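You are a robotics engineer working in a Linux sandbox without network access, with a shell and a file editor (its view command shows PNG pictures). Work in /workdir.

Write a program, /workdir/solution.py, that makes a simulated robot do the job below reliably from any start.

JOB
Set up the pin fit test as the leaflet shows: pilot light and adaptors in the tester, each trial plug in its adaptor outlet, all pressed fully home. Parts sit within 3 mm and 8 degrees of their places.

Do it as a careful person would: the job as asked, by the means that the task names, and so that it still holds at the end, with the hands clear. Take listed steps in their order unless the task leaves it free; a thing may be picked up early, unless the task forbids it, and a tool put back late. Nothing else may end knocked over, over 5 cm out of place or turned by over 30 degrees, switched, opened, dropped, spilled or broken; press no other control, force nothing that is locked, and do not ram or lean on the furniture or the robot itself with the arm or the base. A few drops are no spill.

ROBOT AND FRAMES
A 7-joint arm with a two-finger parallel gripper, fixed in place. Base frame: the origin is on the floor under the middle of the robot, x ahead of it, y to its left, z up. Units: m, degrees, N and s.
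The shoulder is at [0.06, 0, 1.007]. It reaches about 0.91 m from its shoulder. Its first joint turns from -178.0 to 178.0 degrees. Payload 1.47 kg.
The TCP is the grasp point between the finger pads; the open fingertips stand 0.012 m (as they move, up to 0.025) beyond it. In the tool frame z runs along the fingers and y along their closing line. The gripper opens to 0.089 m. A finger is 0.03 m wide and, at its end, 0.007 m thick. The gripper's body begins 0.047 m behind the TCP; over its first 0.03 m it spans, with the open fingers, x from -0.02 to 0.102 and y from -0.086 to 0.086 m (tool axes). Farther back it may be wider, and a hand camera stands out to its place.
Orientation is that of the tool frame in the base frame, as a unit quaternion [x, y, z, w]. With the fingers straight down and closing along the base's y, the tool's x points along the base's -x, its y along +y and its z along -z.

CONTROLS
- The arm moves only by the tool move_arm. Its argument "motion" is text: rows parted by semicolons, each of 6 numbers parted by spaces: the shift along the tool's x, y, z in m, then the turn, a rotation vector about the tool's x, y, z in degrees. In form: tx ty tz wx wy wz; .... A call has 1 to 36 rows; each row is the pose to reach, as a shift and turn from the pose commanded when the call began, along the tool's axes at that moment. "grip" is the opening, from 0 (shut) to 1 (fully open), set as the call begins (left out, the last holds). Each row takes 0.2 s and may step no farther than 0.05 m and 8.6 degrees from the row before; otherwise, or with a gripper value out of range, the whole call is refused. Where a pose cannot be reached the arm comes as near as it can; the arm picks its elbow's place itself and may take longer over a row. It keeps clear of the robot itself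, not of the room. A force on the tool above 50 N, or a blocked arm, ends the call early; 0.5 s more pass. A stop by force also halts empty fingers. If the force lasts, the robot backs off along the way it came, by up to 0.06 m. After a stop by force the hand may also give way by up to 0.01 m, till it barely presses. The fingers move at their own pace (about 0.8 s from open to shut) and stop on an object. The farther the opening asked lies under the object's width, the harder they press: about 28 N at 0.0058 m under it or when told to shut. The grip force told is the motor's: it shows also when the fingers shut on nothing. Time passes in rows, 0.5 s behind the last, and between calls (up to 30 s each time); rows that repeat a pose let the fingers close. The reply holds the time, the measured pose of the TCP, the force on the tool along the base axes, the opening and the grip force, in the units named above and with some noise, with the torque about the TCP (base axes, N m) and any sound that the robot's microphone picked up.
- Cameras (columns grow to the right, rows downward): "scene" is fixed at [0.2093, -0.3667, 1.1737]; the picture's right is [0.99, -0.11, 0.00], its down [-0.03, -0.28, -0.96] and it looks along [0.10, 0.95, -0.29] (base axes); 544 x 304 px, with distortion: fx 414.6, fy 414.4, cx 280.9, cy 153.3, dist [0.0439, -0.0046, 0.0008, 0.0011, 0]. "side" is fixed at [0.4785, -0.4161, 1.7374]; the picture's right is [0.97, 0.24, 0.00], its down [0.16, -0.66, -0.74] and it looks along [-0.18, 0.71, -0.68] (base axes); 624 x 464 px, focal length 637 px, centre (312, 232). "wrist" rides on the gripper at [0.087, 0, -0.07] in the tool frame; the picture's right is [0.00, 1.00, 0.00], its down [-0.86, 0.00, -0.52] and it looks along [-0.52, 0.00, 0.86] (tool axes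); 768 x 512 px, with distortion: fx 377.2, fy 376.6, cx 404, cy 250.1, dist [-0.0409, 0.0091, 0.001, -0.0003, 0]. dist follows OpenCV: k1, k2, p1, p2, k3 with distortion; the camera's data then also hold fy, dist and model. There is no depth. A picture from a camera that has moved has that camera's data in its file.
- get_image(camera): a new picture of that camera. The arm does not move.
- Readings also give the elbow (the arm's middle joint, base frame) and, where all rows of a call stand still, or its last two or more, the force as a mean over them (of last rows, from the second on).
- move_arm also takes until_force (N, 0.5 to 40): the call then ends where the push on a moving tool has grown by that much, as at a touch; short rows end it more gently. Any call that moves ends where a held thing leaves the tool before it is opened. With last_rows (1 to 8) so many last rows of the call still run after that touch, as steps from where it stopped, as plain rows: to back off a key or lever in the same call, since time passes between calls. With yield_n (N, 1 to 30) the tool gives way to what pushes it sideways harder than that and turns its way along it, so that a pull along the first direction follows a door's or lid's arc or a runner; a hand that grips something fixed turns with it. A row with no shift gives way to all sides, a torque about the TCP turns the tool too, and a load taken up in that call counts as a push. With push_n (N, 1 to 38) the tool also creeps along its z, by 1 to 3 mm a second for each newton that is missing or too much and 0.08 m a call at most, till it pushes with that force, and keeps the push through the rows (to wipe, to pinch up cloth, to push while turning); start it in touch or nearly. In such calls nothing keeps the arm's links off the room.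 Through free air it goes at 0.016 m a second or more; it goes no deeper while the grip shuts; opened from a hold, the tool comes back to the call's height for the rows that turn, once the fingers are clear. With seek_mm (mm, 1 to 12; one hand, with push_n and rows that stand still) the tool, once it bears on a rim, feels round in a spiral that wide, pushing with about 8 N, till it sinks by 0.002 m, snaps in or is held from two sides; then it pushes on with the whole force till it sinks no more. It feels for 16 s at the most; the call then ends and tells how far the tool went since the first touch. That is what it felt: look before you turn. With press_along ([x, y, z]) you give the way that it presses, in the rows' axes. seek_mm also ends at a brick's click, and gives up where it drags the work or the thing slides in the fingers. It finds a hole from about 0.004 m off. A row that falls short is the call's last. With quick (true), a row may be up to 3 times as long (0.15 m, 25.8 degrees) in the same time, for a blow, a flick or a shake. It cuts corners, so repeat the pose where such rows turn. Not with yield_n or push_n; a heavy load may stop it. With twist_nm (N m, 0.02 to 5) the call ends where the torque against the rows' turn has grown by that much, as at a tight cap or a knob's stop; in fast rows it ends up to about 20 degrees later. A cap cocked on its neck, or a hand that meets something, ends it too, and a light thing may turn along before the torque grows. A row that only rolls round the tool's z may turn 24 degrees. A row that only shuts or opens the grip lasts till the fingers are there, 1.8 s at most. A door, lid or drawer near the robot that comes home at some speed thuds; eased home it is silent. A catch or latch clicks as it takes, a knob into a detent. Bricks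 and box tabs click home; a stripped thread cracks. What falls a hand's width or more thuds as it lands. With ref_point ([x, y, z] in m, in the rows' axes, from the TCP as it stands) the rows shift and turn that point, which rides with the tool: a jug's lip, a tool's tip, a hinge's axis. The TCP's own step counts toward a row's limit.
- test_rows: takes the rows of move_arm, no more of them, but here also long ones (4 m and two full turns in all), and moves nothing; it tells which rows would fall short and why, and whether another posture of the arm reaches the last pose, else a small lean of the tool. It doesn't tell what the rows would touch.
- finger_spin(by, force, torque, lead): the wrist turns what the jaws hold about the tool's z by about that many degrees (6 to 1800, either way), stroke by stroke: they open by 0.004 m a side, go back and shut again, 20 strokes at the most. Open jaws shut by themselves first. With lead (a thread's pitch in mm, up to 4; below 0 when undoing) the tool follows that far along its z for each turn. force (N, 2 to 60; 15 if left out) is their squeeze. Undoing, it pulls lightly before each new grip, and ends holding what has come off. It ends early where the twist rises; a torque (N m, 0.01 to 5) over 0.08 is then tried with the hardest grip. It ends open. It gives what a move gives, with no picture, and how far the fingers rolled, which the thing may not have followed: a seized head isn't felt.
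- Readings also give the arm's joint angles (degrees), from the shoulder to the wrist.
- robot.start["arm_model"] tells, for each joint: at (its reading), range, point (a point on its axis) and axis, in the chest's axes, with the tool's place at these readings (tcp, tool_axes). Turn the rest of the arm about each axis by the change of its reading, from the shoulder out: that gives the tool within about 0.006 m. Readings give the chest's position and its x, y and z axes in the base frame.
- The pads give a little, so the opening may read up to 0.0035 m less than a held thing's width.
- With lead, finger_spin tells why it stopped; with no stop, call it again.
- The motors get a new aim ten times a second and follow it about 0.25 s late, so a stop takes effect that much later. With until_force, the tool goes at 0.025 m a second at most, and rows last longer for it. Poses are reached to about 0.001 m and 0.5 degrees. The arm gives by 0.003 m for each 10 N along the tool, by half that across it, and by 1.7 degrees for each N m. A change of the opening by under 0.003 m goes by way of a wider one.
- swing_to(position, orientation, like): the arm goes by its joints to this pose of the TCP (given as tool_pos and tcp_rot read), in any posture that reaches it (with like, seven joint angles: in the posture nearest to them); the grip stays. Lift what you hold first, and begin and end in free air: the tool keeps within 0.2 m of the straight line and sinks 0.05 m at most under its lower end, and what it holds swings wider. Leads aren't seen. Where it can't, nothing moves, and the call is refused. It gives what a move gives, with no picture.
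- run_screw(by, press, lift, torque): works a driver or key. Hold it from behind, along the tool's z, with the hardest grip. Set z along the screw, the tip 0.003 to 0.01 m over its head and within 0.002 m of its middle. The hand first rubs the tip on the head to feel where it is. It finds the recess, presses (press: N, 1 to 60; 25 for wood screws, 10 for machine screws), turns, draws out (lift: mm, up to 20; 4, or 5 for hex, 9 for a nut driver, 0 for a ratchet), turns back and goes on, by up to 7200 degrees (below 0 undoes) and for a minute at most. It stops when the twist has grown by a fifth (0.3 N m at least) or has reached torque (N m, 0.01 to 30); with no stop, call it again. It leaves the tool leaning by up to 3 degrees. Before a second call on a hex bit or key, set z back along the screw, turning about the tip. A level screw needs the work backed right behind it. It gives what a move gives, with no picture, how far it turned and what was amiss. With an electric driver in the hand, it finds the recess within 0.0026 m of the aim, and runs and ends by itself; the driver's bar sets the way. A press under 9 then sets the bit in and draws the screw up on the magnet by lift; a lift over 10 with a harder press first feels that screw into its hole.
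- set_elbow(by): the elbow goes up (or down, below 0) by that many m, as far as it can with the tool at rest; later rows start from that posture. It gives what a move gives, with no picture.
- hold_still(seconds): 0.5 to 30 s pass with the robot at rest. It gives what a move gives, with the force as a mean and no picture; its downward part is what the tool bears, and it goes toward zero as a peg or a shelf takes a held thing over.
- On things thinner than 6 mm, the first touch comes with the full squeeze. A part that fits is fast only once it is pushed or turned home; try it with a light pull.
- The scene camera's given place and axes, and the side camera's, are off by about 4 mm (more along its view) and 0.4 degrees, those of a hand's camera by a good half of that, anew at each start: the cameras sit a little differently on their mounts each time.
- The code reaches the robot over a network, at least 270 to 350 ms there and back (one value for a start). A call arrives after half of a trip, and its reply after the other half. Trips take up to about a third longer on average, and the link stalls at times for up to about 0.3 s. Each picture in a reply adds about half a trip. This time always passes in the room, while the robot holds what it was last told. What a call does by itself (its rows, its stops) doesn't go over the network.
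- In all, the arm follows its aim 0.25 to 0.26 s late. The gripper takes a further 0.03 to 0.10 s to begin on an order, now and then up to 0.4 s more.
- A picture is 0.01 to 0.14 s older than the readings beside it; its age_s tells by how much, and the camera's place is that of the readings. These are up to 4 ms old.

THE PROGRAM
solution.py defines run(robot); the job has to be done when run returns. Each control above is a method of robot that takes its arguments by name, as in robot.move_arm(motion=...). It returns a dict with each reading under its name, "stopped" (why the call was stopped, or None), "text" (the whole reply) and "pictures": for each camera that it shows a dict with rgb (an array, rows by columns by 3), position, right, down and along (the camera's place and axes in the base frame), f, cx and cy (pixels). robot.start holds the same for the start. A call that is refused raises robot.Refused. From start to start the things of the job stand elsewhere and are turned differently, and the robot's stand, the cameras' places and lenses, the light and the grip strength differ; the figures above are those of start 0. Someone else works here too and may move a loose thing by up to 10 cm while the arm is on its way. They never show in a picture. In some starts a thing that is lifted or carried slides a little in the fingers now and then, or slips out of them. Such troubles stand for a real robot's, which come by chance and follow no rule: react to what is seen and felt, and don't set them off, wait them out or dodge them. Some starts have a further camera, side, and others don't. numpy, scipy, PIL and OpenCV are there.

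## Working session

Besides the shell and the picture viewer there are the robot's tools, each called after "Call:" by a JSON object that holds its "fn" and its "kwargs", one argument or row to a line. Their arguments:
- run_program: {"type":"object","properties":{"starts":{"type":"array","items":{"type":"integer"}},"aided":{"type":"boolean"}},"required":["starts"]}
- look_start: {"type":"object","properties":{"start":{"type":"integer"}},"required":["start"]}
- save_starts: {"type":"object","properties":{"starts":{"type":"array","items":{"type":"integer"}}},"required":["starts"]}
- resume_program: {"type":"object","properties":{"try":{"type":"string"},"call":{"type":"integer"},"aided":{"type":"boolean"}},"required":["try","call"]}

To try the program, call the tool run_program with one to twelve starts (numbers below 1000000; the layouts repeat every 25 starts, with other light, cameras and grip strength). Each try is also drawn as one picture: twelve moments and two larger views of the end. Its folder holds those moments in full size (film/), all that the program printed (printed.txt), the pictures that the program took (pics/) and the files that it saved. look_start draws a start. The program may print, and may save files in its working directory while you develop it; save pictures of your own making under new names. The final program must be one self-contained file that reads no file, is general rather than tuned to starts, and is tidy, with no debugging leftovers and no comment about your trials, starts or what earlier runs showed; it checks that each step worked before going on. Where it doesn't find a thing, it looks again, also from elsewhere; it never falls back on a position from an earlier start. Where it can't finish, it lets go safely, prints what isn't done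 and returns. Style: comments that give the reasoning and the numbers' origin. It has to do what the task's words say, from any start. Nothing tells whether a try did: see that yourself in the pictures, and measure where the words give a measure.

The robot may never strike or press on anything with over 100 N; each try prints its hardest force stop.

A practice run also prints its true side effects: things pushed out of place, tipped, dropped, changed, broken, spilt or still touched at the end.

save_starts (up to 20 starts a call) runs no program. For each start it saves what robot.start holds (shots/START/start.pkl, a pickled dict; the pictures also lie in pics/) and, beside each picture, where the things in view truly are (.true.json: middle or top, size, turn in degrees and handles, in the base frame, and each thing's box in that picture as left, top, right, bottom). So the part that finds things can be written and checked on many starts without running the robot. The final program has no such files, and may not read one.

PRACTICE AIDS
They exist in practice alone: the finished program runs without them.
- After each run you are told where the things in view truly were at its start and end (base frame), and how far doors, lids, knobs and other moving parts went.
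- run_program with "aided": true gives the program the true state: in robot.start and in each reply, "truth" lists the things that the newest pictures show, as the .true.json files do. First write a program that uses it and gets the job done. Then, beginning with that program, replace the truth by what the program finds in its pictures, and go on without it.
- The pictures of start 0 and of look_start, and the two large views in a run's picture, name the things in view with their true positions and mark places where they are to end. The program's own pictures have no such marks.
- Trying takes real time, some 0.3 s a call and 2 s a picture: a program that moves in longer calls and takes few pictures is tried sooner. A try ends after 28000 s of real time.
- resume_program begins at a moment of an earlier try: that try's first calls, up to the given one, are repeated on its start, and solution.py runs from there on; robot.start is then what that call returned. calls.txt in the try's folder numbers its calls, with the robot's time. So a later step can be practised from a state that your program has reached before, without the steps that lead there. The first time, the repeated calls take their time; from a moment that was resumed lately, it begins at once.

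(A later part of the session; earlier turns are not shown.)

Call:
{"fn": "run_program", "kwargs": {
  "starts": [17,18,19,20,21,22,23,24,27,32]
}}

```text
start 17: the program ran to its end; ended at 1373 s after 903 calls; force stops 0; side effects: none; picture: runs/016_start17/film.png
truly, at the start (base frame, m): orange pilot light middle [0.498, 0.116, 0.774], turned -110.0 degrees; white twin adaptor middle [0.118, 0.575, 0.766], turned 1.0 degrees; black twin adaptor middle [0.266, 0.397, 0.775], turned 143.0 degrees; blue trial plug middle [0.247, 0.658, 0.779], turned -68.0 degrees; green trial plug middle [0.338, 0.296, 0.767], turned -71.0 degrees; yellow trial plug middle [0.382, 0.3, 0.77], turned -13.0 degrees; red trial plug middle [0.191, 0.439, 0.779], turned 172.0 degrees; pin fit test work board middle [0.389, 0.403, 0.765], turned -45.0 degrees; pin fit tester middle [0.423, 0.437, 0.78], turned -45.0 degrees
truly, at the end (base frame, m): orange pilot light middle [0.412, 0.426, 0.807], turned 135.0 degrees; white twin adaptor middle [0.377, 0.485, 0.804], turned -45.0 degrees; black twin adaptor middle [0.47, 0.391, 0.804], turned -45.0 degrees; blue trial plug middle [0.389, 0.496, 0.839], turned 135.0 degrees; green trial plug middle [0.482, 0.403, 0.839], turned 135.0 degrees; yellow trial plug middle [0.365, 0.473, 0.839], turned 136.0 degrees; red trial plug middle [0.458, 0.379, 0.839], turned 135.0 degrees; pin fit tester middle [0.423, 0.437, 0.78], turned -45.0 degrees; pin fit test work board middle [0.389, 0.403, 0.765], turned -45.0 degrees; pin fit test leaflet middle [0.561, 0.516, 0.883], turned -45.0 degrees
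truly, parts that move: white sample box inner wall turns from 90 (shut) to 0 (open) degrees: 0 at the start, 0 to 0 on the way, 0 at the end; white sample box wall top turns from 90 (shut) to 0 (open) degrees: -0 at the start, -0 to -0 on the way, -0 at the end; white sample box left front ear turns from 90 (shut) to 0 (open) degrees: -0 at the start, -0 to -0 on the way, -0 at the end; white sample box front wall turns from 90 (shut) to 0 (open) degrees: -0 at the start, -0 to -0 on the way, -0 at the end; white sample box right front ear turns from 90 (shut) to 0 (open) degrees: -0 at the start, -0 to -0 on the way, -0 at the end; white sample box left side turns from 90 (shut) to 0 (open) degrees: -0 at the start, -0 to -0 on the way, -0 at the end; red wire root turns from -90 (shut) to 90 (open) degrees: -0 at the start, -0 to -0 on the way, -0 at the end; terminal screw turns from 720 (shut) to 0 (open) degrees: 720 at the start, 720 to 720 on the way, 720 at the end
home 7 real 2102 MB 264

start 18: the program ran to its end; ended at 2409 s after 1599 calls; force stops 0; side effects: none; picture: runs/016_start18/film.png
truly, at the start (base frame, m): orange pilot light middle [0.273, 0.5, 0.786], turned 84.0 degrees; white twin adaptor middle [0.153, 0.644, 0.77], turned -127.0 degrees; black twin adaptor middle [0.534, 0.349, 0.786], turned -49.0 degrees; blue trial plug middle [0.258, 0.594, 0.77], turned 48.0 degrees; green trial plug middle [0.586, 0.308, 0.77], turned -67.0 degrees; yellow trial plug middle [0.295, 0.442, 0.77], turned -16.0 degrees; red trial plug middle [0.347, 0.358, 0.766], turned 138.0 degrees; pin fit test work board middle [0.389, 0.474, 0.765], turned -45.0 degrees; pin fit tester middle [0.423, 0.508, 0.78], turned -45.0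 degrees; pin fit test leaflet middle [0.561, 0.587, 0.883], turned -45.0 degrees
truly, at the end (base frame, m): orange pilot light middle [0.412, 0.497, 0.807], turned -44.0 degrees; white twin adaptor middle [0.377, 0.556, 0.804], turned -45.0 degrees; black twin adaptor middle [0.47, 0.463, 0.804], turned -45.0 degrees; blue trial plug middle [0.389, 0.568, 0.839], turned 135.0 degrees; green trial plug middle [0.482, 0.474, 0.839], turned 134.0 degrees; yellow trial plug middle [0.365, 0.544, 0.839], turned 136.0 degrees; red trial plug middle [0.458, 0.45, 0.839], turned 135.0 degrees; pin fit tester middle [0.423, 0.508, 0.78], turned -45.0 degrees; pin fit test work board middle [0.389, 0.474, 0.765], turned -45.0 degrees; pin fit test leaflet middle [0.561, 0.587, 0.883], turned -45.0 degrees
truly, parts that move: white sample box inner wall turns from 90 (shut) to 0 (open) degrees: 0 at the start, 0 to 0 on the way, 0 at the end; white sample box wall top turns from 90 (shut) to 0 (open) degrees: -0 at the start, -0 to -0 on the way, -0 at the end; white sample box left front ear turns from 90 (shut) to 0 (open) degrees: -0 at the start, -0 to -0 on the way, -0 at the end; white sample box front wall turns from 90 (shut) to 0 (open) degrees: -0 at the start, -0 to -0 on the way, -0 at the end; white sample box right front ear turns from 90 (shut) to 0 (open) degrees: -0 at the start, -0 to -0 on the way, -0 at the end; white sample box left side turns from 90 (shut) to 0 (open) degrees: -0 at the start, -0 to -0 on the way, -0 at the end; red wire root turns from -90 (shut) to 90 (open) degrees: -0 at the start, -0 to -0 on the way, -0 at the end; red wire turns from -90 (shut) to 90 (open) degrees: -0 at the start, -0 to -0 on the way, -0 at the end
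home 7 real 3443 MB 264

start 19: the program ran to its end; ended at 2122 s after 1499 calls; force stops 0; side effects: none; picture: runs/016_start19/film.png
truly, at the start (base frame, m): orange pilot light middle [0.334, 0.429, 0.786], turned 27.0 degrees; white twin adaptor middle [0.183, 0.588, 0.773], turned 46.0 degrees; black twin adaptor middle [0.605, 0.318, 0.785], turned -94.0 degrees; blue trial plug middle [0.399, 0.427, 0.77], turned 46.0 degrees; green trial plug middle [0.457, 0.337, 0.77], turned 177.0 degrees; yellow trial plug middle [0.675, 0.241, 0.779], turned -110.0 degrees; red trial plug middle [0.246, 0.44, 0.779], turned 92.0 degrees; pin fit test work board middle [0.459, 0.403, 0.765], turned -45.0 degrees; pin fit tester middle [0.493, 0.437, 0.78], turned -45.0 degrees
truly, at the end (base frame, m): orange pilot light middle [0.482, 0.426, 0.807], turned 134.0 degrees; white twin adaptor middle [0.448, 0.485, 0.804], turned -45.0 degrees; black twin adaptor middle [0.541, 0.391, 0.804], turned -45.0 degrees; blue trial plug middle [0.46, 0.497, 0.839], turned 136.0 degrees; green trial plug middle [0.553, 0.403, 0.839], turned 134.0 degrees; yellow trial plug middle [0.436, 0.472, 0.839], turned -44.0 degrees; red trial plug middle [0.529, 0.38, 0.839], turned -45.0 degrees; pin fit tester middle [0.494, 0.437, 0.78], turned -45.0 degrees; pin fit test work board middle [0.46, 0.403, 0.765], turned -45.0 degrees; pin fit test leaflet middle [0.632, 0.516, 0.883], turned -45.0 degrees
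truly, parts that move: white sample box inner wall turns from 90 (shut) to 0 (open) degrees: 0 at the start, 0 to 0 on the way, 0 at the end; white sample box wall top turns from 90 (shut) to 0 (open) degrees: -0 at the start, -0 to -0 on the way, -0 at the end; white sample box left front ear turns from 90 (shut) to 0 (open) degrees: -0 at the start, -0 to -0 on the way, -0 at the end; white sample box front wall turns from 90 (shut) to 0 (open) degrees: -0 at the start, -0 to -0 on the way, -0 at the end; white sample box right front ear turns from 90 (shut) to 0 (open) degrees: -0 at the start, -0 to -0 on the way, -0 at the end; white sample box left side turns from 90 (shut) to 0 (open) degrees: -0 at the start, -0 to -0 on the way, -0 at the end; red wire root turns from -90 (shut) to 90 (open) degrees: -0 at the start, -0 to -0 on the way, -0 at the end; red wire turns from -90 (shut) to 90 (open) degrees: -0 at the start, -0 to -0 on the way, -0 at the end
home 7 real 2839 MB 278

start 20: the program ran to its end; ended at 1250 s after 787 calls; force stops 1, the hardest at 50 N; side effects: none; picture: runs/016_start20/film.png
truly, at the start (base frame, m): orange pilot light middle [0.426, 0.33, 0.774], turned 99.0 degrees; white twin adaptor middle [0.373, 0.636, 0.78], turned -54.0 degrees; black twin adaptor middle [0.633, 0.403, 0.785], turned 53.0 degrees; blue trial plug middle [0.322, 0.483, 0.77], turned -102.0 degrees; green trial plug middle [0.575, 0.283, 0.767], turned -1.0 degrees; yellow trial plug middle [0.524, 0.239, 0.779], turned 171.0 degrees; red trial plug middle [0.299, 0.602, 0.77], turned -132.0 degrees
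truly, at the end (base frame, m): orange pilot light middle [0.447, 0.532, 0.807], turned 136.0 degrees; white twin adaptor middle [0.373, 0.636, 0.78], turned -77.0 degrees; black twin adaptor middle [0.506, 0.498, 0.804], turned -45.0 degrees; blue trial plug middle [0.322, 0.483, 0.77], turned -102.0 degrees; green trial plug middle [0.517, 0.509, 0.839], turned 136.0 degrees; yellow trial plug middle [0.524, 0.239, 0.779], turned 171.0 degrees; red trial plug middle [0.493, 0.485, 0.839], turned 136.0 degrees; pin fit tester middle [0.458, 0.543, 0.78], turned -45.0 degrees; pin fit test work board middle [0.424, 0.509, 0.765], turned -45.0 degrees; pin fit test leaflet middle [0.597, 0.622, 0.883], turned -45.0 degrees
truly, parts that move: white sample box inner wall turns from 90 (shut) to 0 (open) degrees: 0 at the start, 0 to 0 on the way, 0 at the end; white sample box left front ear turns from 90 (shut) to 0 (open) degrees: -0 at the start, -0 to -0 on the way, -0 at the end; white sample box wall top turns from 90 (shut) to 0 (open) degrees: -0 at the start, -0 to -0 on the way, -0 at the end; white sample box front wall turns from 90 (shut) to 0 (open) degrees: -0 at the start, -0 to -0 on the way, -0 at the end; white sample box left side turns from 90 (shut) to 0 (open) degrees: -0 at the start, -0 to -0 on the way, -0 at the end; white sample box right front ear turns from 90 (shut) to 0 (open) degrees: -0 at the start, -0 to -0 on the way, -0 at the end
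home 4 real 1793 MB 286

start 21: the program ran to its end; ended at 1149 s after 805 calls; force stops 0; side effects: none; picture: runs/016_start21/film.png
truly, at the start (base frame, m): orange pilot light middle [0.521, 0.275, 0.786], turned 97.0 degrees; white twin adaptor middle [0.349, 0.472, 0.78], turned 81.0 degrees; black twin adaptor middle [0.524, 0.124, 0.772], turned 166.0 degrees; blue trial plug middle [0.181, 0.508, 0.779], turned -34.0 degrees; green trial plug middle [0.655, 0.188, 0.779], turned -131.0 degrees; yellow trial plug middle [0.368, 0.249, 0.779], turned -104.0 degrees; red trial plug middle [0.333, 0.627, 0.779], turned 108.0 degrees; pin fit test work board middle [0.424, 0.368, 0.765], turned -45.0 degrees; pin fit tester middle [0.458, 0.402, 0.78], turned -45.0 degrees; pink plug pack middle [0.114, 0.595, 0.759], turned -45.0 degrees; pin fit test leaflet middle [0.597, 0.481, 0.883], turned -45.0 degrees; blue fuse pack middle [0.164, 0.645, 0.759], turned -45.0 degrees
truly, at the end (base frame, m): orange pilot light middle [0.447, 0.391, 0.807], turned 135.0 degrees; white twin adaptor middle [0.412, 0.45, 0.804], turned -45.0 degrees; black twin adaptor middle [0.506, 0.356, 0.804], turned -45.0 degrees; blue trial plug middle [0.424, 0.462, 0.839], turned -45.0 degrees; green trial plug middle [0.517, 0.368, 0.839], turned -45.0 degrees; yellow trial plug middle [0.4, 0.437, 0.839], turned -45.0 degrees; red trial plug middle [0.493, 0.344, 0.839], turned -45.0 degrees; pin fit tester middle [0.458, 0.402, 0.78], turned -45.0 degrees; pin fit test work board middle [0.424, 0.368, 0.765], turned -45.0 degrees; pin fit test leaflet middle [0.597, 0.481, 0.883], turned -45.0 degrees
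truly, parts that move: white sample box inner wall turns from 90 (shut) to 0 (open) degrees: 0 at the start, 0 to 0 on the way, 0 at the end; white sample box wall top turns from 90 (shut) to 0 (open) degrees: -0 at the start, -0 to -0 on the way, -0 at the end; white sample box left front ear turns from 90 (shut) to 0 (open) degrees: -0 at the start, -0 to -0 on the way, -0 at the end; white sample box front wall turns from 90 (shut) to 0 (open) degrees: -0 at the start, -0 to -0 on the way, -0 at the end; white sample box right front ear turns from 90 (shut) to 0 (open) degrees: -0 at the start, -0 to -0 on the way, -0 at the end; white sample box left side turns from 90 (shut) to 0 (open) degrees: -0 at the start, -0 to -0 on the way, -0 at the end; red wire root turns from -90 (shut) to 90 (open) degrees: -0 at the start, -0 to -0 on the way, -0 at the end; white wire root turns from -90 (shut) to 90 (open) degrees: -0 at the start, -0 to -0 on the way, -0 at the end
home 7 real 1854 MB 264

start 22: the program ran to its end; ended at 1173 s after 831 calls; force stops 1, the hardest at 50 N; side effects: none; picture: runs/016_start22/film.png
truly, at the start (base frame, m): orange pilot light middle [0.138, 0.543, 0.774], turned 12.0 degrees; white twin adaptor middle [0.227, 0.407, 0.77], turned 27.0 degrees; black twin adaptor middle [0.594, 0.304, 0.786], turned 35.0 degrees; blue trial plug middle [0.426, 0.317, 0.77], turned 5.0 degrees; green trial plug middle [0.509, 0.127, 0.779], turned 117.0 degrees; yellow trial plug middle [0.592, 0.211, 0.764], turned 28.0 degrees; red trial plug middle [0.233, 0.639, 0.764], turned -123.0 degrees; pin fit test work board middle [0.389, 0.403, 0.765], turned -45.0 degrees; pin fit tester middle [0.423, 0.437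, 0.78], turned -45.0 degrees; pin fit test leaflet middle [0.561, 0.516, 0.883], turned -45.0 degrees
truly, at the end (base frame, m): orange pilot light middle [0.412, 0.426, 0.807], turned -45.0 degrees; white twin adaptor middle [0.377, 0.485, 0.804], turned -45.0 degrees; black twin adaptor middle [0.47, 0.392, 0.804], turned -45.0 degrees; blue trial plug middle [0.389, 0.497, 0.839], turned 135.0 degrees; green trial plug middle [0.482, 0.403, 0.839], turned 135.0 degrees; yellow trial plug middle [0.365, 0.472, 0.839], turned 135.0 degrees; red trial plug middle [0.458, 0.379, 0.839], turned -46.0 degrees; pin fit tester middle [0.423, 0.437, 0.78], turned -45.0 degrees; pin fit test work board middle [0.389, 0.403, 0.765], turned -45.0 degrees; pin fit test leaflet middle [0.561, 0.516, 0.883], turned -45.0 degrees
truly, parts that move: white sample box inner wall turns from 90 (shut) to 0 (open) degrees: 0 at the start, 0 to 0 on the way, 0 at the end; white sample box wall top turns from 90 (shut) to 0 (open) degrees: -0 at the start, -0 to -0 on the way, -0 at the end; white sample box left front ear turns from 90 (shut) to 0 (open) degrees: -0 at the start, -0 to -0 on the way, -0 at the end; white sample box front wall turns from 90 (shut) to 0 (open) degrees: -0 at the start, -0 to -0 on the way, -0 at the end; white sample box right front ear turns from 90 (shut) to 0 (open) degrees: -0 at the start, -0 to -0 on the way, -0 at the end; white sample box left side turns from 90 (shut) to 0 (open) degrees: -0 at the start, -0 to -0 on the way, -0 at the end; red wire root turns from -90 (shut) to 90 (open) degrees: -0 at the start, -0 to -0 on the way, -0 at the end; red wire turns from -90 (shut) to 90 (open) degrees: -0 at the start, -0 to -0 on the way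, -0 at the end
home 7 real 1904 MB 265

start 23: the program ran to its end; ended at 2623 s after 1695 calls; force stops 0; side effects: none; picture: runs/016_start23/film.png
truly, at the start (base frame, m): orange pilot light middle [0.127, 0.689, 0.786], turned -10.0 degrees; white twin adaptor middle [0.197, 0.723, 0.78], turned -159.0 degrees; black twin adaptor middle [0.588, 0.427, 0.776], turned 135.0 degrees; blue trial plug middle [0.242, 0.513, 0.779], turned 135.0 degrees; green trial plug middle [0.427, 0.325, 0.779], turned 4.0 degrees; yellow trial plug middle [0.388, 0.479, 0.77], turned 179.0 degrees; red trial plug middle [0.333, 0.558, 0.77], turned -143.0 degrees; pink plug pack middle [0.044, 0.808, 0.759], turned -45.0 degrees; pin fit test work board middle [0.353, 0.58, 0.765], turned -45.0 degrees
truly, at the end (base frame, m): orange pilot light middle [0.376, 0.603, 0.807], turned -44.0 degrees; white twin adaptor middle [0.342, 0.662, 0.804], turned -45.0 degrees; black twin adaptor middle [0.435, 0.568, 0.804], turned -45.0 degrees; blue trial plug middle [0.353, 0.673, 0.839], turned 135.0 degrees; green trial plug middle [0.447, 0.58, 0.839], turned -45.0 degrees; yellow trial plug middle [0.329, 0.649, 0.839], turned 135.0 degrees; red trial plug middle [0.423, 0.556, 0.839], turned 135.0 degrees; pin fit tester middle [0.387, 0.614, 0.78], turned -45.0 degrees; pin fit test work board middle [0.353, 0.58, 0.765], turned -45.0 degrees; pin fit test leaflet middle [0.526, 0.693, 0.883], turned -45.0 degrees
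truly, parts that move: white sample box inner wall turns from 90 (shut) to 0 (open) degrees: 0 at the start, 0 to 0 on the way, 0 at the end; white sample box left front ear turns from 90 (shut) to 0 (open) degrees: -0 at the start, -0 to -0 on the way, -0 at the end; white sample box wall top turns from 90 (shut) to 0 (open) degrees: -0 at the start, -0 to -0 on the way, -0 at the end; white sample box front wall turns from 90 (shut) to 0 (open) degrees: -0 at the start, -0 to -0 on the way, -0 at the end; white sample box left side turns from 90 (shut) to 0 (open) degrees: -0 at the start, -0 to -0 on the way, -0 at the end; white sample box right front ear turns from 90 (shut) to 0 (open) degrees: -0 at the start, -0 to -0 on the way, -0 at the end; red wire root turns from -90 (shut) to 90 (open) degrees: -0 at the start, -0 to -0 on the way, -0 at the end
home 7 real 3570 MB 269

start 24: the program ran to its end; ended at 1449 s after 974 calls; force stops 0; side effects: none; picture: runs/016_start24/film.png
truly, at the start (base frame, m): orange pilot light middle [0.094, 0.68, 0.774], turned 170.0 degrees; white twin adaptor middle [0.255, 0.51, 0.778], turned 82.0 degrees; black twin adaptor middle [0.345, 0.419, 0.778], turned -113.0 degrees; blue trial plug middle [0.195, 0.638, 0.77], turned 35.0 degrees; green trial plug middle [0.252, 0.613, 0.77], turned 55.0 degrees; yellow trial plug middle [0.264, 0.415, 0.779], turned 168.0 degrees; red trial plug middle [0.251, 0.748, 0.77], turned -100.0 degrees; pin fit test work board middle [0.353, 0.509, 0.765], turned -45.0 degrees; pin fit tester middle [0.387, 0.543, 0.78], turned -45.0 degrees
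truly, at the end (base frame, m): orange pilot light middle [0.376, 0.532, 0.807], turned -44.0 degrees; white twin adaptor middle [0.342, 0.591, 0.804], turned -45.0 degrees; black twin adaptor middle [0.435, 0.497, 0.804], turned -46.0 degrees; blue trial plug middle [0.353, 0.602, 0.839], turned 135.0 degrees; green trial plug middle [0.447, 0.509, 0.839], turned 134.0 degrees; yellow trial plug middle [0.329, 0.579, 0.839], turned 135.0 degrees; red trial plug middle [0.422, 0.485, 0.839], turned 134.0 degrees; pin fit tester middle [0.387, 0.543, 0.78], turned -45.0 degrees; pin fit test work board middle [0.353, 0.509, 0.765], turned -45.0 degrees; pin fit test leaflet middle [0.526, 0.622, 0.883], turned -45.0 degrees
truly, parts that move: white sample box inner wall turns from 90 (shut) to 0 (open) degrees: 0 at the start, 0 to 0 on the way, 0 at the end; white sample box left front ear turns from 90 (shut) to 0 (open) degrees: -0 at the start, -0 to -0 on the way, -0 at the end; white sample box wall top turns from 90 (shut) to 0 (open) degrees: -0 at the start, -0 to -0 on the way, -0 at the end; white sample box front wall turns from 90 (shut) to 0 (open) degrees: -0 at the start, -0 to -0 on the way, -0 at the end; white sample box left side turns from 90 (shut) to 0 (open) degrees: -0 at the start, -0 to -0 on the way, -0 at the end; white sample box right front ear turns from 90 (shut) to 0 (open) degrees: -0 at the start, -0 to -0 on the way, -0 at the end; red wire root turns from -90 (shut) to 90 (open) degrees: -0 at the start, -0 to -0 on the way, -0 at the end; red wire turns from -90 (shut) to 90 (open) degrees: -0 at the start, -0 to -0 on the way, -0 at the end
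home 7 real 2213 MB 266

start 27: the program ran to its end; ended at 1464 s after 970 calls; force stops 0; side effects: none; picture: runs/016_start27/film.png
truly, at the start (base frame, m): orange pilot light middle [0.319, 0.686, 0.786], turned -80.0 degrees; white twin adaptor middle [0.358, 0.589, 0.785], turned 19.0 degrees; black twin adaptor middle [0.567, 0.361, 0.78], turned 41.0 degrees; blue trial plug middle [0.409, 0.632, 0.77], turned -30.0 degrees; green trial plug middle [0.567, 0.201, 0.779], turned 22.0 degrees; yellow trial plug middle [0.617, 0.275, 0.77], turned -27.0 degrees; red trial plug middle [0.238, 0.688, 0.779], turned 154.0 degrees
truly, at the end (base frame, m): orange pilot light middle [0.482, 0.497, 0.807], turned 135.0 degrees; white twin adaptor middle [0.448, 0.556, 0.804], turned -45.0 degrees; black twin adaptor middle [0.541, 0.462, 0.804], turned -45.0 degrees; blue trial plug middle [0.46, 0.567, 0.839], turned 135.0 degrees; green trial plug middle [0.553, 0.474, 0.839], turned -45.0 degrees; yellow trial plug middle [0.435, 0.543, 0.839], turned 135.0 degrees; red trial plug middle [0.529, 0.45, 0.839], turned 135.0 degrees; pin fit tester middle [0.494, 0.508, 0.78], turned -45.0 degrees; pin fit test work board middle [0.46, 0.474, 0.765], turned -45.0 degrees; pin fit test leaflet middle [0.632, 0.587, 0.883], turned -45.0 degrees
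truly, parts that move: white sample box left front ear turns from 90 (shut) to 0 (open) degrees: -0 at the start, -0 to -0 on the way, -0 at the end; white sample box inner wall turns from 90 (shut) to 0 (open) degrees: 0 at the start, 0 to 0 on the way, 0 at the end; white sample box wall top turns from 90 (shut) to 0 (open) degrees: -0 at the start, -0 to -0 on the way, -0 at the end; white sample box front wall turns from 90 (shut) to 0 (open) degrees: -0 at the start, -0 to -0 on the way, -0 at the end; white sample box right front ear turns from 90 (shut) to 0 (open) degrees: -0 at the start, -0 to -0 on the way, -0 at the end; white sample box left side turns from 90 (shut) to 0 (open) degrees: -0 at the start, -0 to -0 on the way, -0 at the end; red wire root turns from -90 (shut) to 90 (open) degrees: -0 at the start, -0 to -0 on the way, -0 at the end
home 7 real 2222 MB 269

start 32: the program ran to its end; ended at 1534 s after 1026 calls; force stops 0; side effects: none; picture: runs/016_start32/film.png
truly, at the start (base frame, m): orange pilot light middle [0.442, 0.503, 0.786], turned 178.0 degrees; white twin adaptor middle [0.114, 0.542, 0.78], turned 88.0 degrees; black twin adaptor middle [0.338, 0.453, 0.779], turned -2.0 degrees; blue trial plug middle [0.259, 0.455, 0.77], turned 5.0 degrees; green trial plug middle [0.24, 0.525, 0.77], turned 37.0 degrees; yellow trial plug middle [0.49, 0.597, 0.77], turned -10.0 degrees; red trial plug middle [0.145, 0.683, 0.779], turned -14.0 degrees; pink plug pack middle [-0.04, 0.502, 0.759], turned 0.0 degrees; blue fuse pack middle [-0.04, 0.572, 0.759], turned 0.0 degrees; white sample box left front ear middle [-0.163, 0.479, 0.751], turned to -0.0 degrees (shut 90.0, open 0.0); white sample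 box inner wall middle [-0.116, 0.572, 0.751], turned to 0.0 degrees (shut 90.0, open 0.0); yellow clip pack middle [-0.04, 0.642, 0.759], turned 0.0 degrees; white sample box wall top middle [-0.14, 0.572, 0.751], turned to -0.0 degrees (shut 90.0, open 0.0)
truly, at the end (base frame, m): orange pilot light middle [0.34, 0.592, 0.807], turned -180.0 degrees; white twin adaptor middle [0.274, 0.609, 0.804], turned 0.0 degrees; black twin adaptor middle [0.406, 0.609, 0.804], turned 0.0 degrees; blue trial plug middle [0.274, 0.626, 0.839], turned -180.0 degrees; green trial plug middle [0.406, 0.627, 0.839], turned 180.0 degrees; yellow trial plug middle [0.274, 0.592, 0.839], turned 0.0 degrees; red trial plug middle [0.406, 0.592, 0.839], turned 0.0 degrees; pin fit tester middle [0.34, 0.608, 0.78], turned 0.0 degrees; pin fit test work board middle [0.34, 0.56, 0.765], turned 0.0 degrees; pin fit test leaflet middle [0.382, 0.762, 0.883], turned 0.0 degrees
truly, parts that move: white sample box left front ear turns from 90 (shut) to 0 (open) degrees: -0 at the start, -0 to -0 on the way, -0 at the end; white sample box inner wall turns from 90 (shut) to 0 (open) degrees: 0 at the start, 0 to 0 on the way, 0 at the end; white sample box wall top turns from 90 (shut) to 0 (open) degrees: -0 at the start, -0 to -0 on the way, -0 at the end; white sample box front wall turns from 90 (shut) to 0 (open) degrees: -0 at the start, -0 to -0 on the way, -0 at the end; white sample box right front ear turns from 90 (shut) to 0 (open) degrees: -0 at the start, -0 to -0 on the way, -0 at the end; white sample box left side turns from 90 (shut) to 0 (open) degrees: -0 at the start, -0 to -0 on the way, -0 at the end; red wire root turns from -90 (shut) to 90 (open) degrees: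 -0 at the start, -0 to -0 on the way, -0 at the end
home 7 real 2315 MB 266
```

```bash
cd /workdir; ls; ls runs | tail -20; wc -l src/*; python dev/sum.py 016 20 | cut -c1-420
```

```text
build.sh
dev
pics
runs
shots
solution.py
src
start0
v
015_start1
015_start10
015_start11
015_start12
015_start13
015_start14
015_start16
015_start3
015_start6
015_start8
016_start17
016_start18
016_start19
016_start20
016_start21
016_start22
016_start23
016_start24
016_start27
016_start32
   147 src/10_geometry.py
    81 src/20_kinematics.py
    61 src/25_kit.py
    53 src/30_view.py
   172 src/40_arm.py
   130 src/50_tester.py
   137 src/55_shapes.py
   288 src/60_parts.py
    96 src/70_eye.py
   231 src/75_plan.py
   273 src/80_scene.py
   360 src/90_job.py
  2029 total
# 016_start20 low fit white adaptor 0.22; low fit white adaptor 0.2
 =pilot@84; outlet 28 30 30 [ 128 -175 -15]; inward 65.0 0.045; in hand 0.34 0.34 [0. 0.1 0. ] [ 1.5 -0. 2.6]; ok
 =white@258; looking everywhere for the white adaptor; low fit white adaptor 0.21; low fit white adaptor 0.35; low fit white adaptor 0.0; looking everywhere for the white adaptor; low fit white adaptor 0.2; low fit white adaptor 0.13; low fit white adaptor 0.15
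 =black@462; outlet 66 10 7 [224 23 -5]; touch [-0.3 0.8 -0.2] [-1.2 -0.7 5.4]; borne [-0.4 0.7 -0.1] [-0.1 0.5 7.2]; sought [ 0.8 0.1 -11. ] [ 1.1 -1.2 5.3]; ok
 =green@610; outlet 27 31 75 [ 273 -109 -33]; inward 63.0 0.02; ok
 =red@777; ground 58 0 0 [-162 -73 -28]; outlet 27 15 75 [ -90 -100 -28]; ok; final [0.38, 0.56, 0.64]
 =white@1034; looking everywhere for the white adaptor; low fit white adaptor 0.19; low fit white adaptor 0.31; low fit white adaptor 0.0; looking everywhere for the white adaptor; low fit white adaptor 0.19; low fit white adaptor 0.14*; final [0.39, 0.57, 0.64]
```

```bash
cd /workdir; cat runs/016_start20/notes.txt | cut -c1-260 | head -120; ls runs/016_start20 runs/016_start20/pics | head -60; cat runs/016_start20/printed.txt
```

```text
tester 0.82 152
fingers [ 0.07 -0.12  0.22] 4e-05
tester 1214 12 -0.001
   low fit white adaptor 0.22
   low fit white adaptor 0.2
== pilot light 84.6
   presence [('orange', 0.52, 0.49), ('yellow', 0.39, 0.49)]
  plan orange outlet 28 30.0 30.0 [ 128. -175.  -15.]
   presence [('orange', 0.45, 0.49), ('green', 0.34, 0.4), ('yellow', 0.42, 0.49)]
   pick at [ 0.6 -0.2 -0.3] [ 0.3 -1.4  0.7]
   gap 28.0 of 27.8 [-0.2 -0.2 -0.2]
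   inward 65.0 0.045
   tester 75 [ 0.3  0.3 -0.4] 0.1
   in hand 0.34 0.34 [0.  0.1 0. ] [ 1.5 -0.   2.6]
   touch [ 0.2 -0.4 -4.1] [ 0.5 -1.4  1.8]
   in [  0.1  -0.5 -11.2] [-0.4 -0.6 11. ]
   press touch [0.5 0.8 4.6] [ 0.4 -0.3  4.9]
   pressed [-0.2  0.1 -0.1] [-0.5 -0.6 29.8] snap
== white adaptor 258.6
looking everywhere for the white adaptor
   low fit white adaptor 0.21
   low fit white adaptor 0.35
   low fit white adaptor 0.0
looking everywhere for the white adaptor
   low fit white adaptor 0.2
   low fit white adaptor 0.13
   low fit white adaptor 0.15
== black adaptor 462.8
   presence [('black', 0.57, 0.53), ('green', 0.51, 0.4), ('yellow', 0.62, 0.49)]
  plan black outlet 66 10.0 7.0 [224.  23.  -5.]
   presence [('black', 0.59, 0.53)]
   pick at [-0.2  0.2  0.2] [ 0.1 -0.1 -0.8]
   gap 66.1 of 65.8 [-0.1  0.  -0.2]
   tester 77 [-0.4 -0.1  0.5] -0.0
   in hand 0.52 0.52 [-0.4  0.   0.3] [ 0.  -0.4  0. ]
   touch [-0.3  0.8 -0.2] [-1.2 -0.7  5.4]
   borne [-0.4  0.7 -0.1] [-0.1  0.5  7.2]
   sought [  0.8   0.1 -11. ] [ 1.1 -1.2  5.3]
   in [  0.6  -0.  -11.3] [ 0.5  0.2 12.1]
   press touch [0.3 0.8 5.1] [-0.2 -0.2  6.1]
   pressed [-1.  -0.4  0.8] [-3.4 -5.2 27.6] snap
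   seated [0.2 0.1 0. ] [-0.  -0.   0.6]
== green plug 610.9
   presence [('green', 0.55, 0.52), ('yellow', 0.65, 0.49)]
  plan green outlet 27 31.0 75.0 [ 273. -109.  -33.]
   presence [('green', 0.55, 0.52), ('yellow', 0.69, 0.49)]
   pick at [ 0.1 -0.3  0.1] [ 0.  -0.  -0.4]
   gap 27.7 of 27.3 [-0.1  0.   0.1]
   inward 63.0 0.02
   tester 48 [ 0.2 -0.3  0.6] -0.2
   in hand 0.5 0.5 [-0.2  0.1  0.2] [0.  0.4 0. ]
   touch [ 0.3  0.  -3.6] [ 0.2 -1.1  3.2]
   in [  0.2  -0.5 -10.2] [-0.3 -0.6 11. ]
   press touch [0.2 1.4 5.5] [-1.  -0.3  6.4]
   pressed [-1.  -0.2  0.4] [-0.1 -0.2 29. ] snap
== red plug 777.0
   presence [('blue', 0.5, 0.44), ('red', 0.59, 0.44)]
  plan red ground 58 0.0 0.0 [-162.  -73.  -28.]
   presence [('red', 0.54, 0.44)]
   pick at [0.3 0.3 0.3] [-0.3 -0.1 -0.6]
   gap 58.4 of 58.3 [-0.  -0.2  0.1]
   in hand 0.57 0.57 [-0.  -0.   0.3] [-0.   0.3  0. ]
   laid [0.5 0.5 0.6] [0.3 0.5 2. ]
   presence [('blue', 0.67, 0.44), ('red', 0.61, 0.5)]
  plan red outlet 27 15.0 75.0 [ -90. -100.  -28.]
   presence [('blue', 0.39, 0.44), ('red', 0.53, 0.5)]
   pick at [-0.   0.2 -0.5] [-0.8 -0.3 -0.4]
   gap 27.5 of 27.3 [-0.1  0.   0.2]
   tester 80 [ 0.  -0.1  0.4] -0.1
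   in hand 0.54 0.54 [ 0.2 -0.   0.3] [-0.   0.2 -0. ]
   touch [-0.1  0.6 -3.5] [1.4 0.  2.5]
   in [  0.1   0.5 -10.9] [-0.8 -0.7 11. ]
   press touch [0.  1.1 5.6] [ 0.2 -0.8  6.4]
   pressed [-0.6  0.   0.2] [-1.2 -0.3 28.5] snap
   tester 226 [-0.1 -0.   0.4] 0.1
   final [0.38, 0.56, 0.64]
== white adaptor 1034.9
looking everywhere for the white adaptor
   low fit white adaptor 0.19
   low fit white adaptor 0.31
   low fit white adaptor 0.0
looking everywhere for the white adaptor
   low fit white adaptor 0.19
   low fit white adaptor 0.14
   low fit white adaptor 0.14
   tester 225 [-0.2  0.2 -0.1] 0.0
   final [0.39, 0.57, 0.64]
runs/016_start20:
calls.txt
film
film.png
notes.txt
pics
printed.txt
solution.py
trace.pkl

runs/016_start20/pics:
000_scene.json
000_scene.png
000_side.json
000_side.png
000_wrist.json
000_wrist.png
006_wrist.json
006_wrist.png
009_wrist.json
009_wrist.png
013_wrist.json
013_wrist.png
016_wrist.json
016_wrist.png
020_wrist.json
020_wrist.png
024_wrist.json
024_wrist.png
028_wrist.json
028_wrist.png
031_wrist.json
031_wrist.png
035_wrist.json
035_wrist.png
039_wrist.json
039_wrist.png
043_wrist.json
043_wrist.png
046_wrist.json
046_wrist.png
050_wrist.json
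050_wrist.png
055_wrist.json
055_wrist.png
060_wrist.json
060_wrist.png
068_wrist.json
068_wrist.png
075_wrist.json
075_wrist.png
081_wrist.json
081_wrist.png
113_wrist.json
113_wrist.png
187_wrist.json
187_wrist.png
191_wrist.json
191_wrist.png
195_wrist.json
home 4 real 1793 MB 286
```

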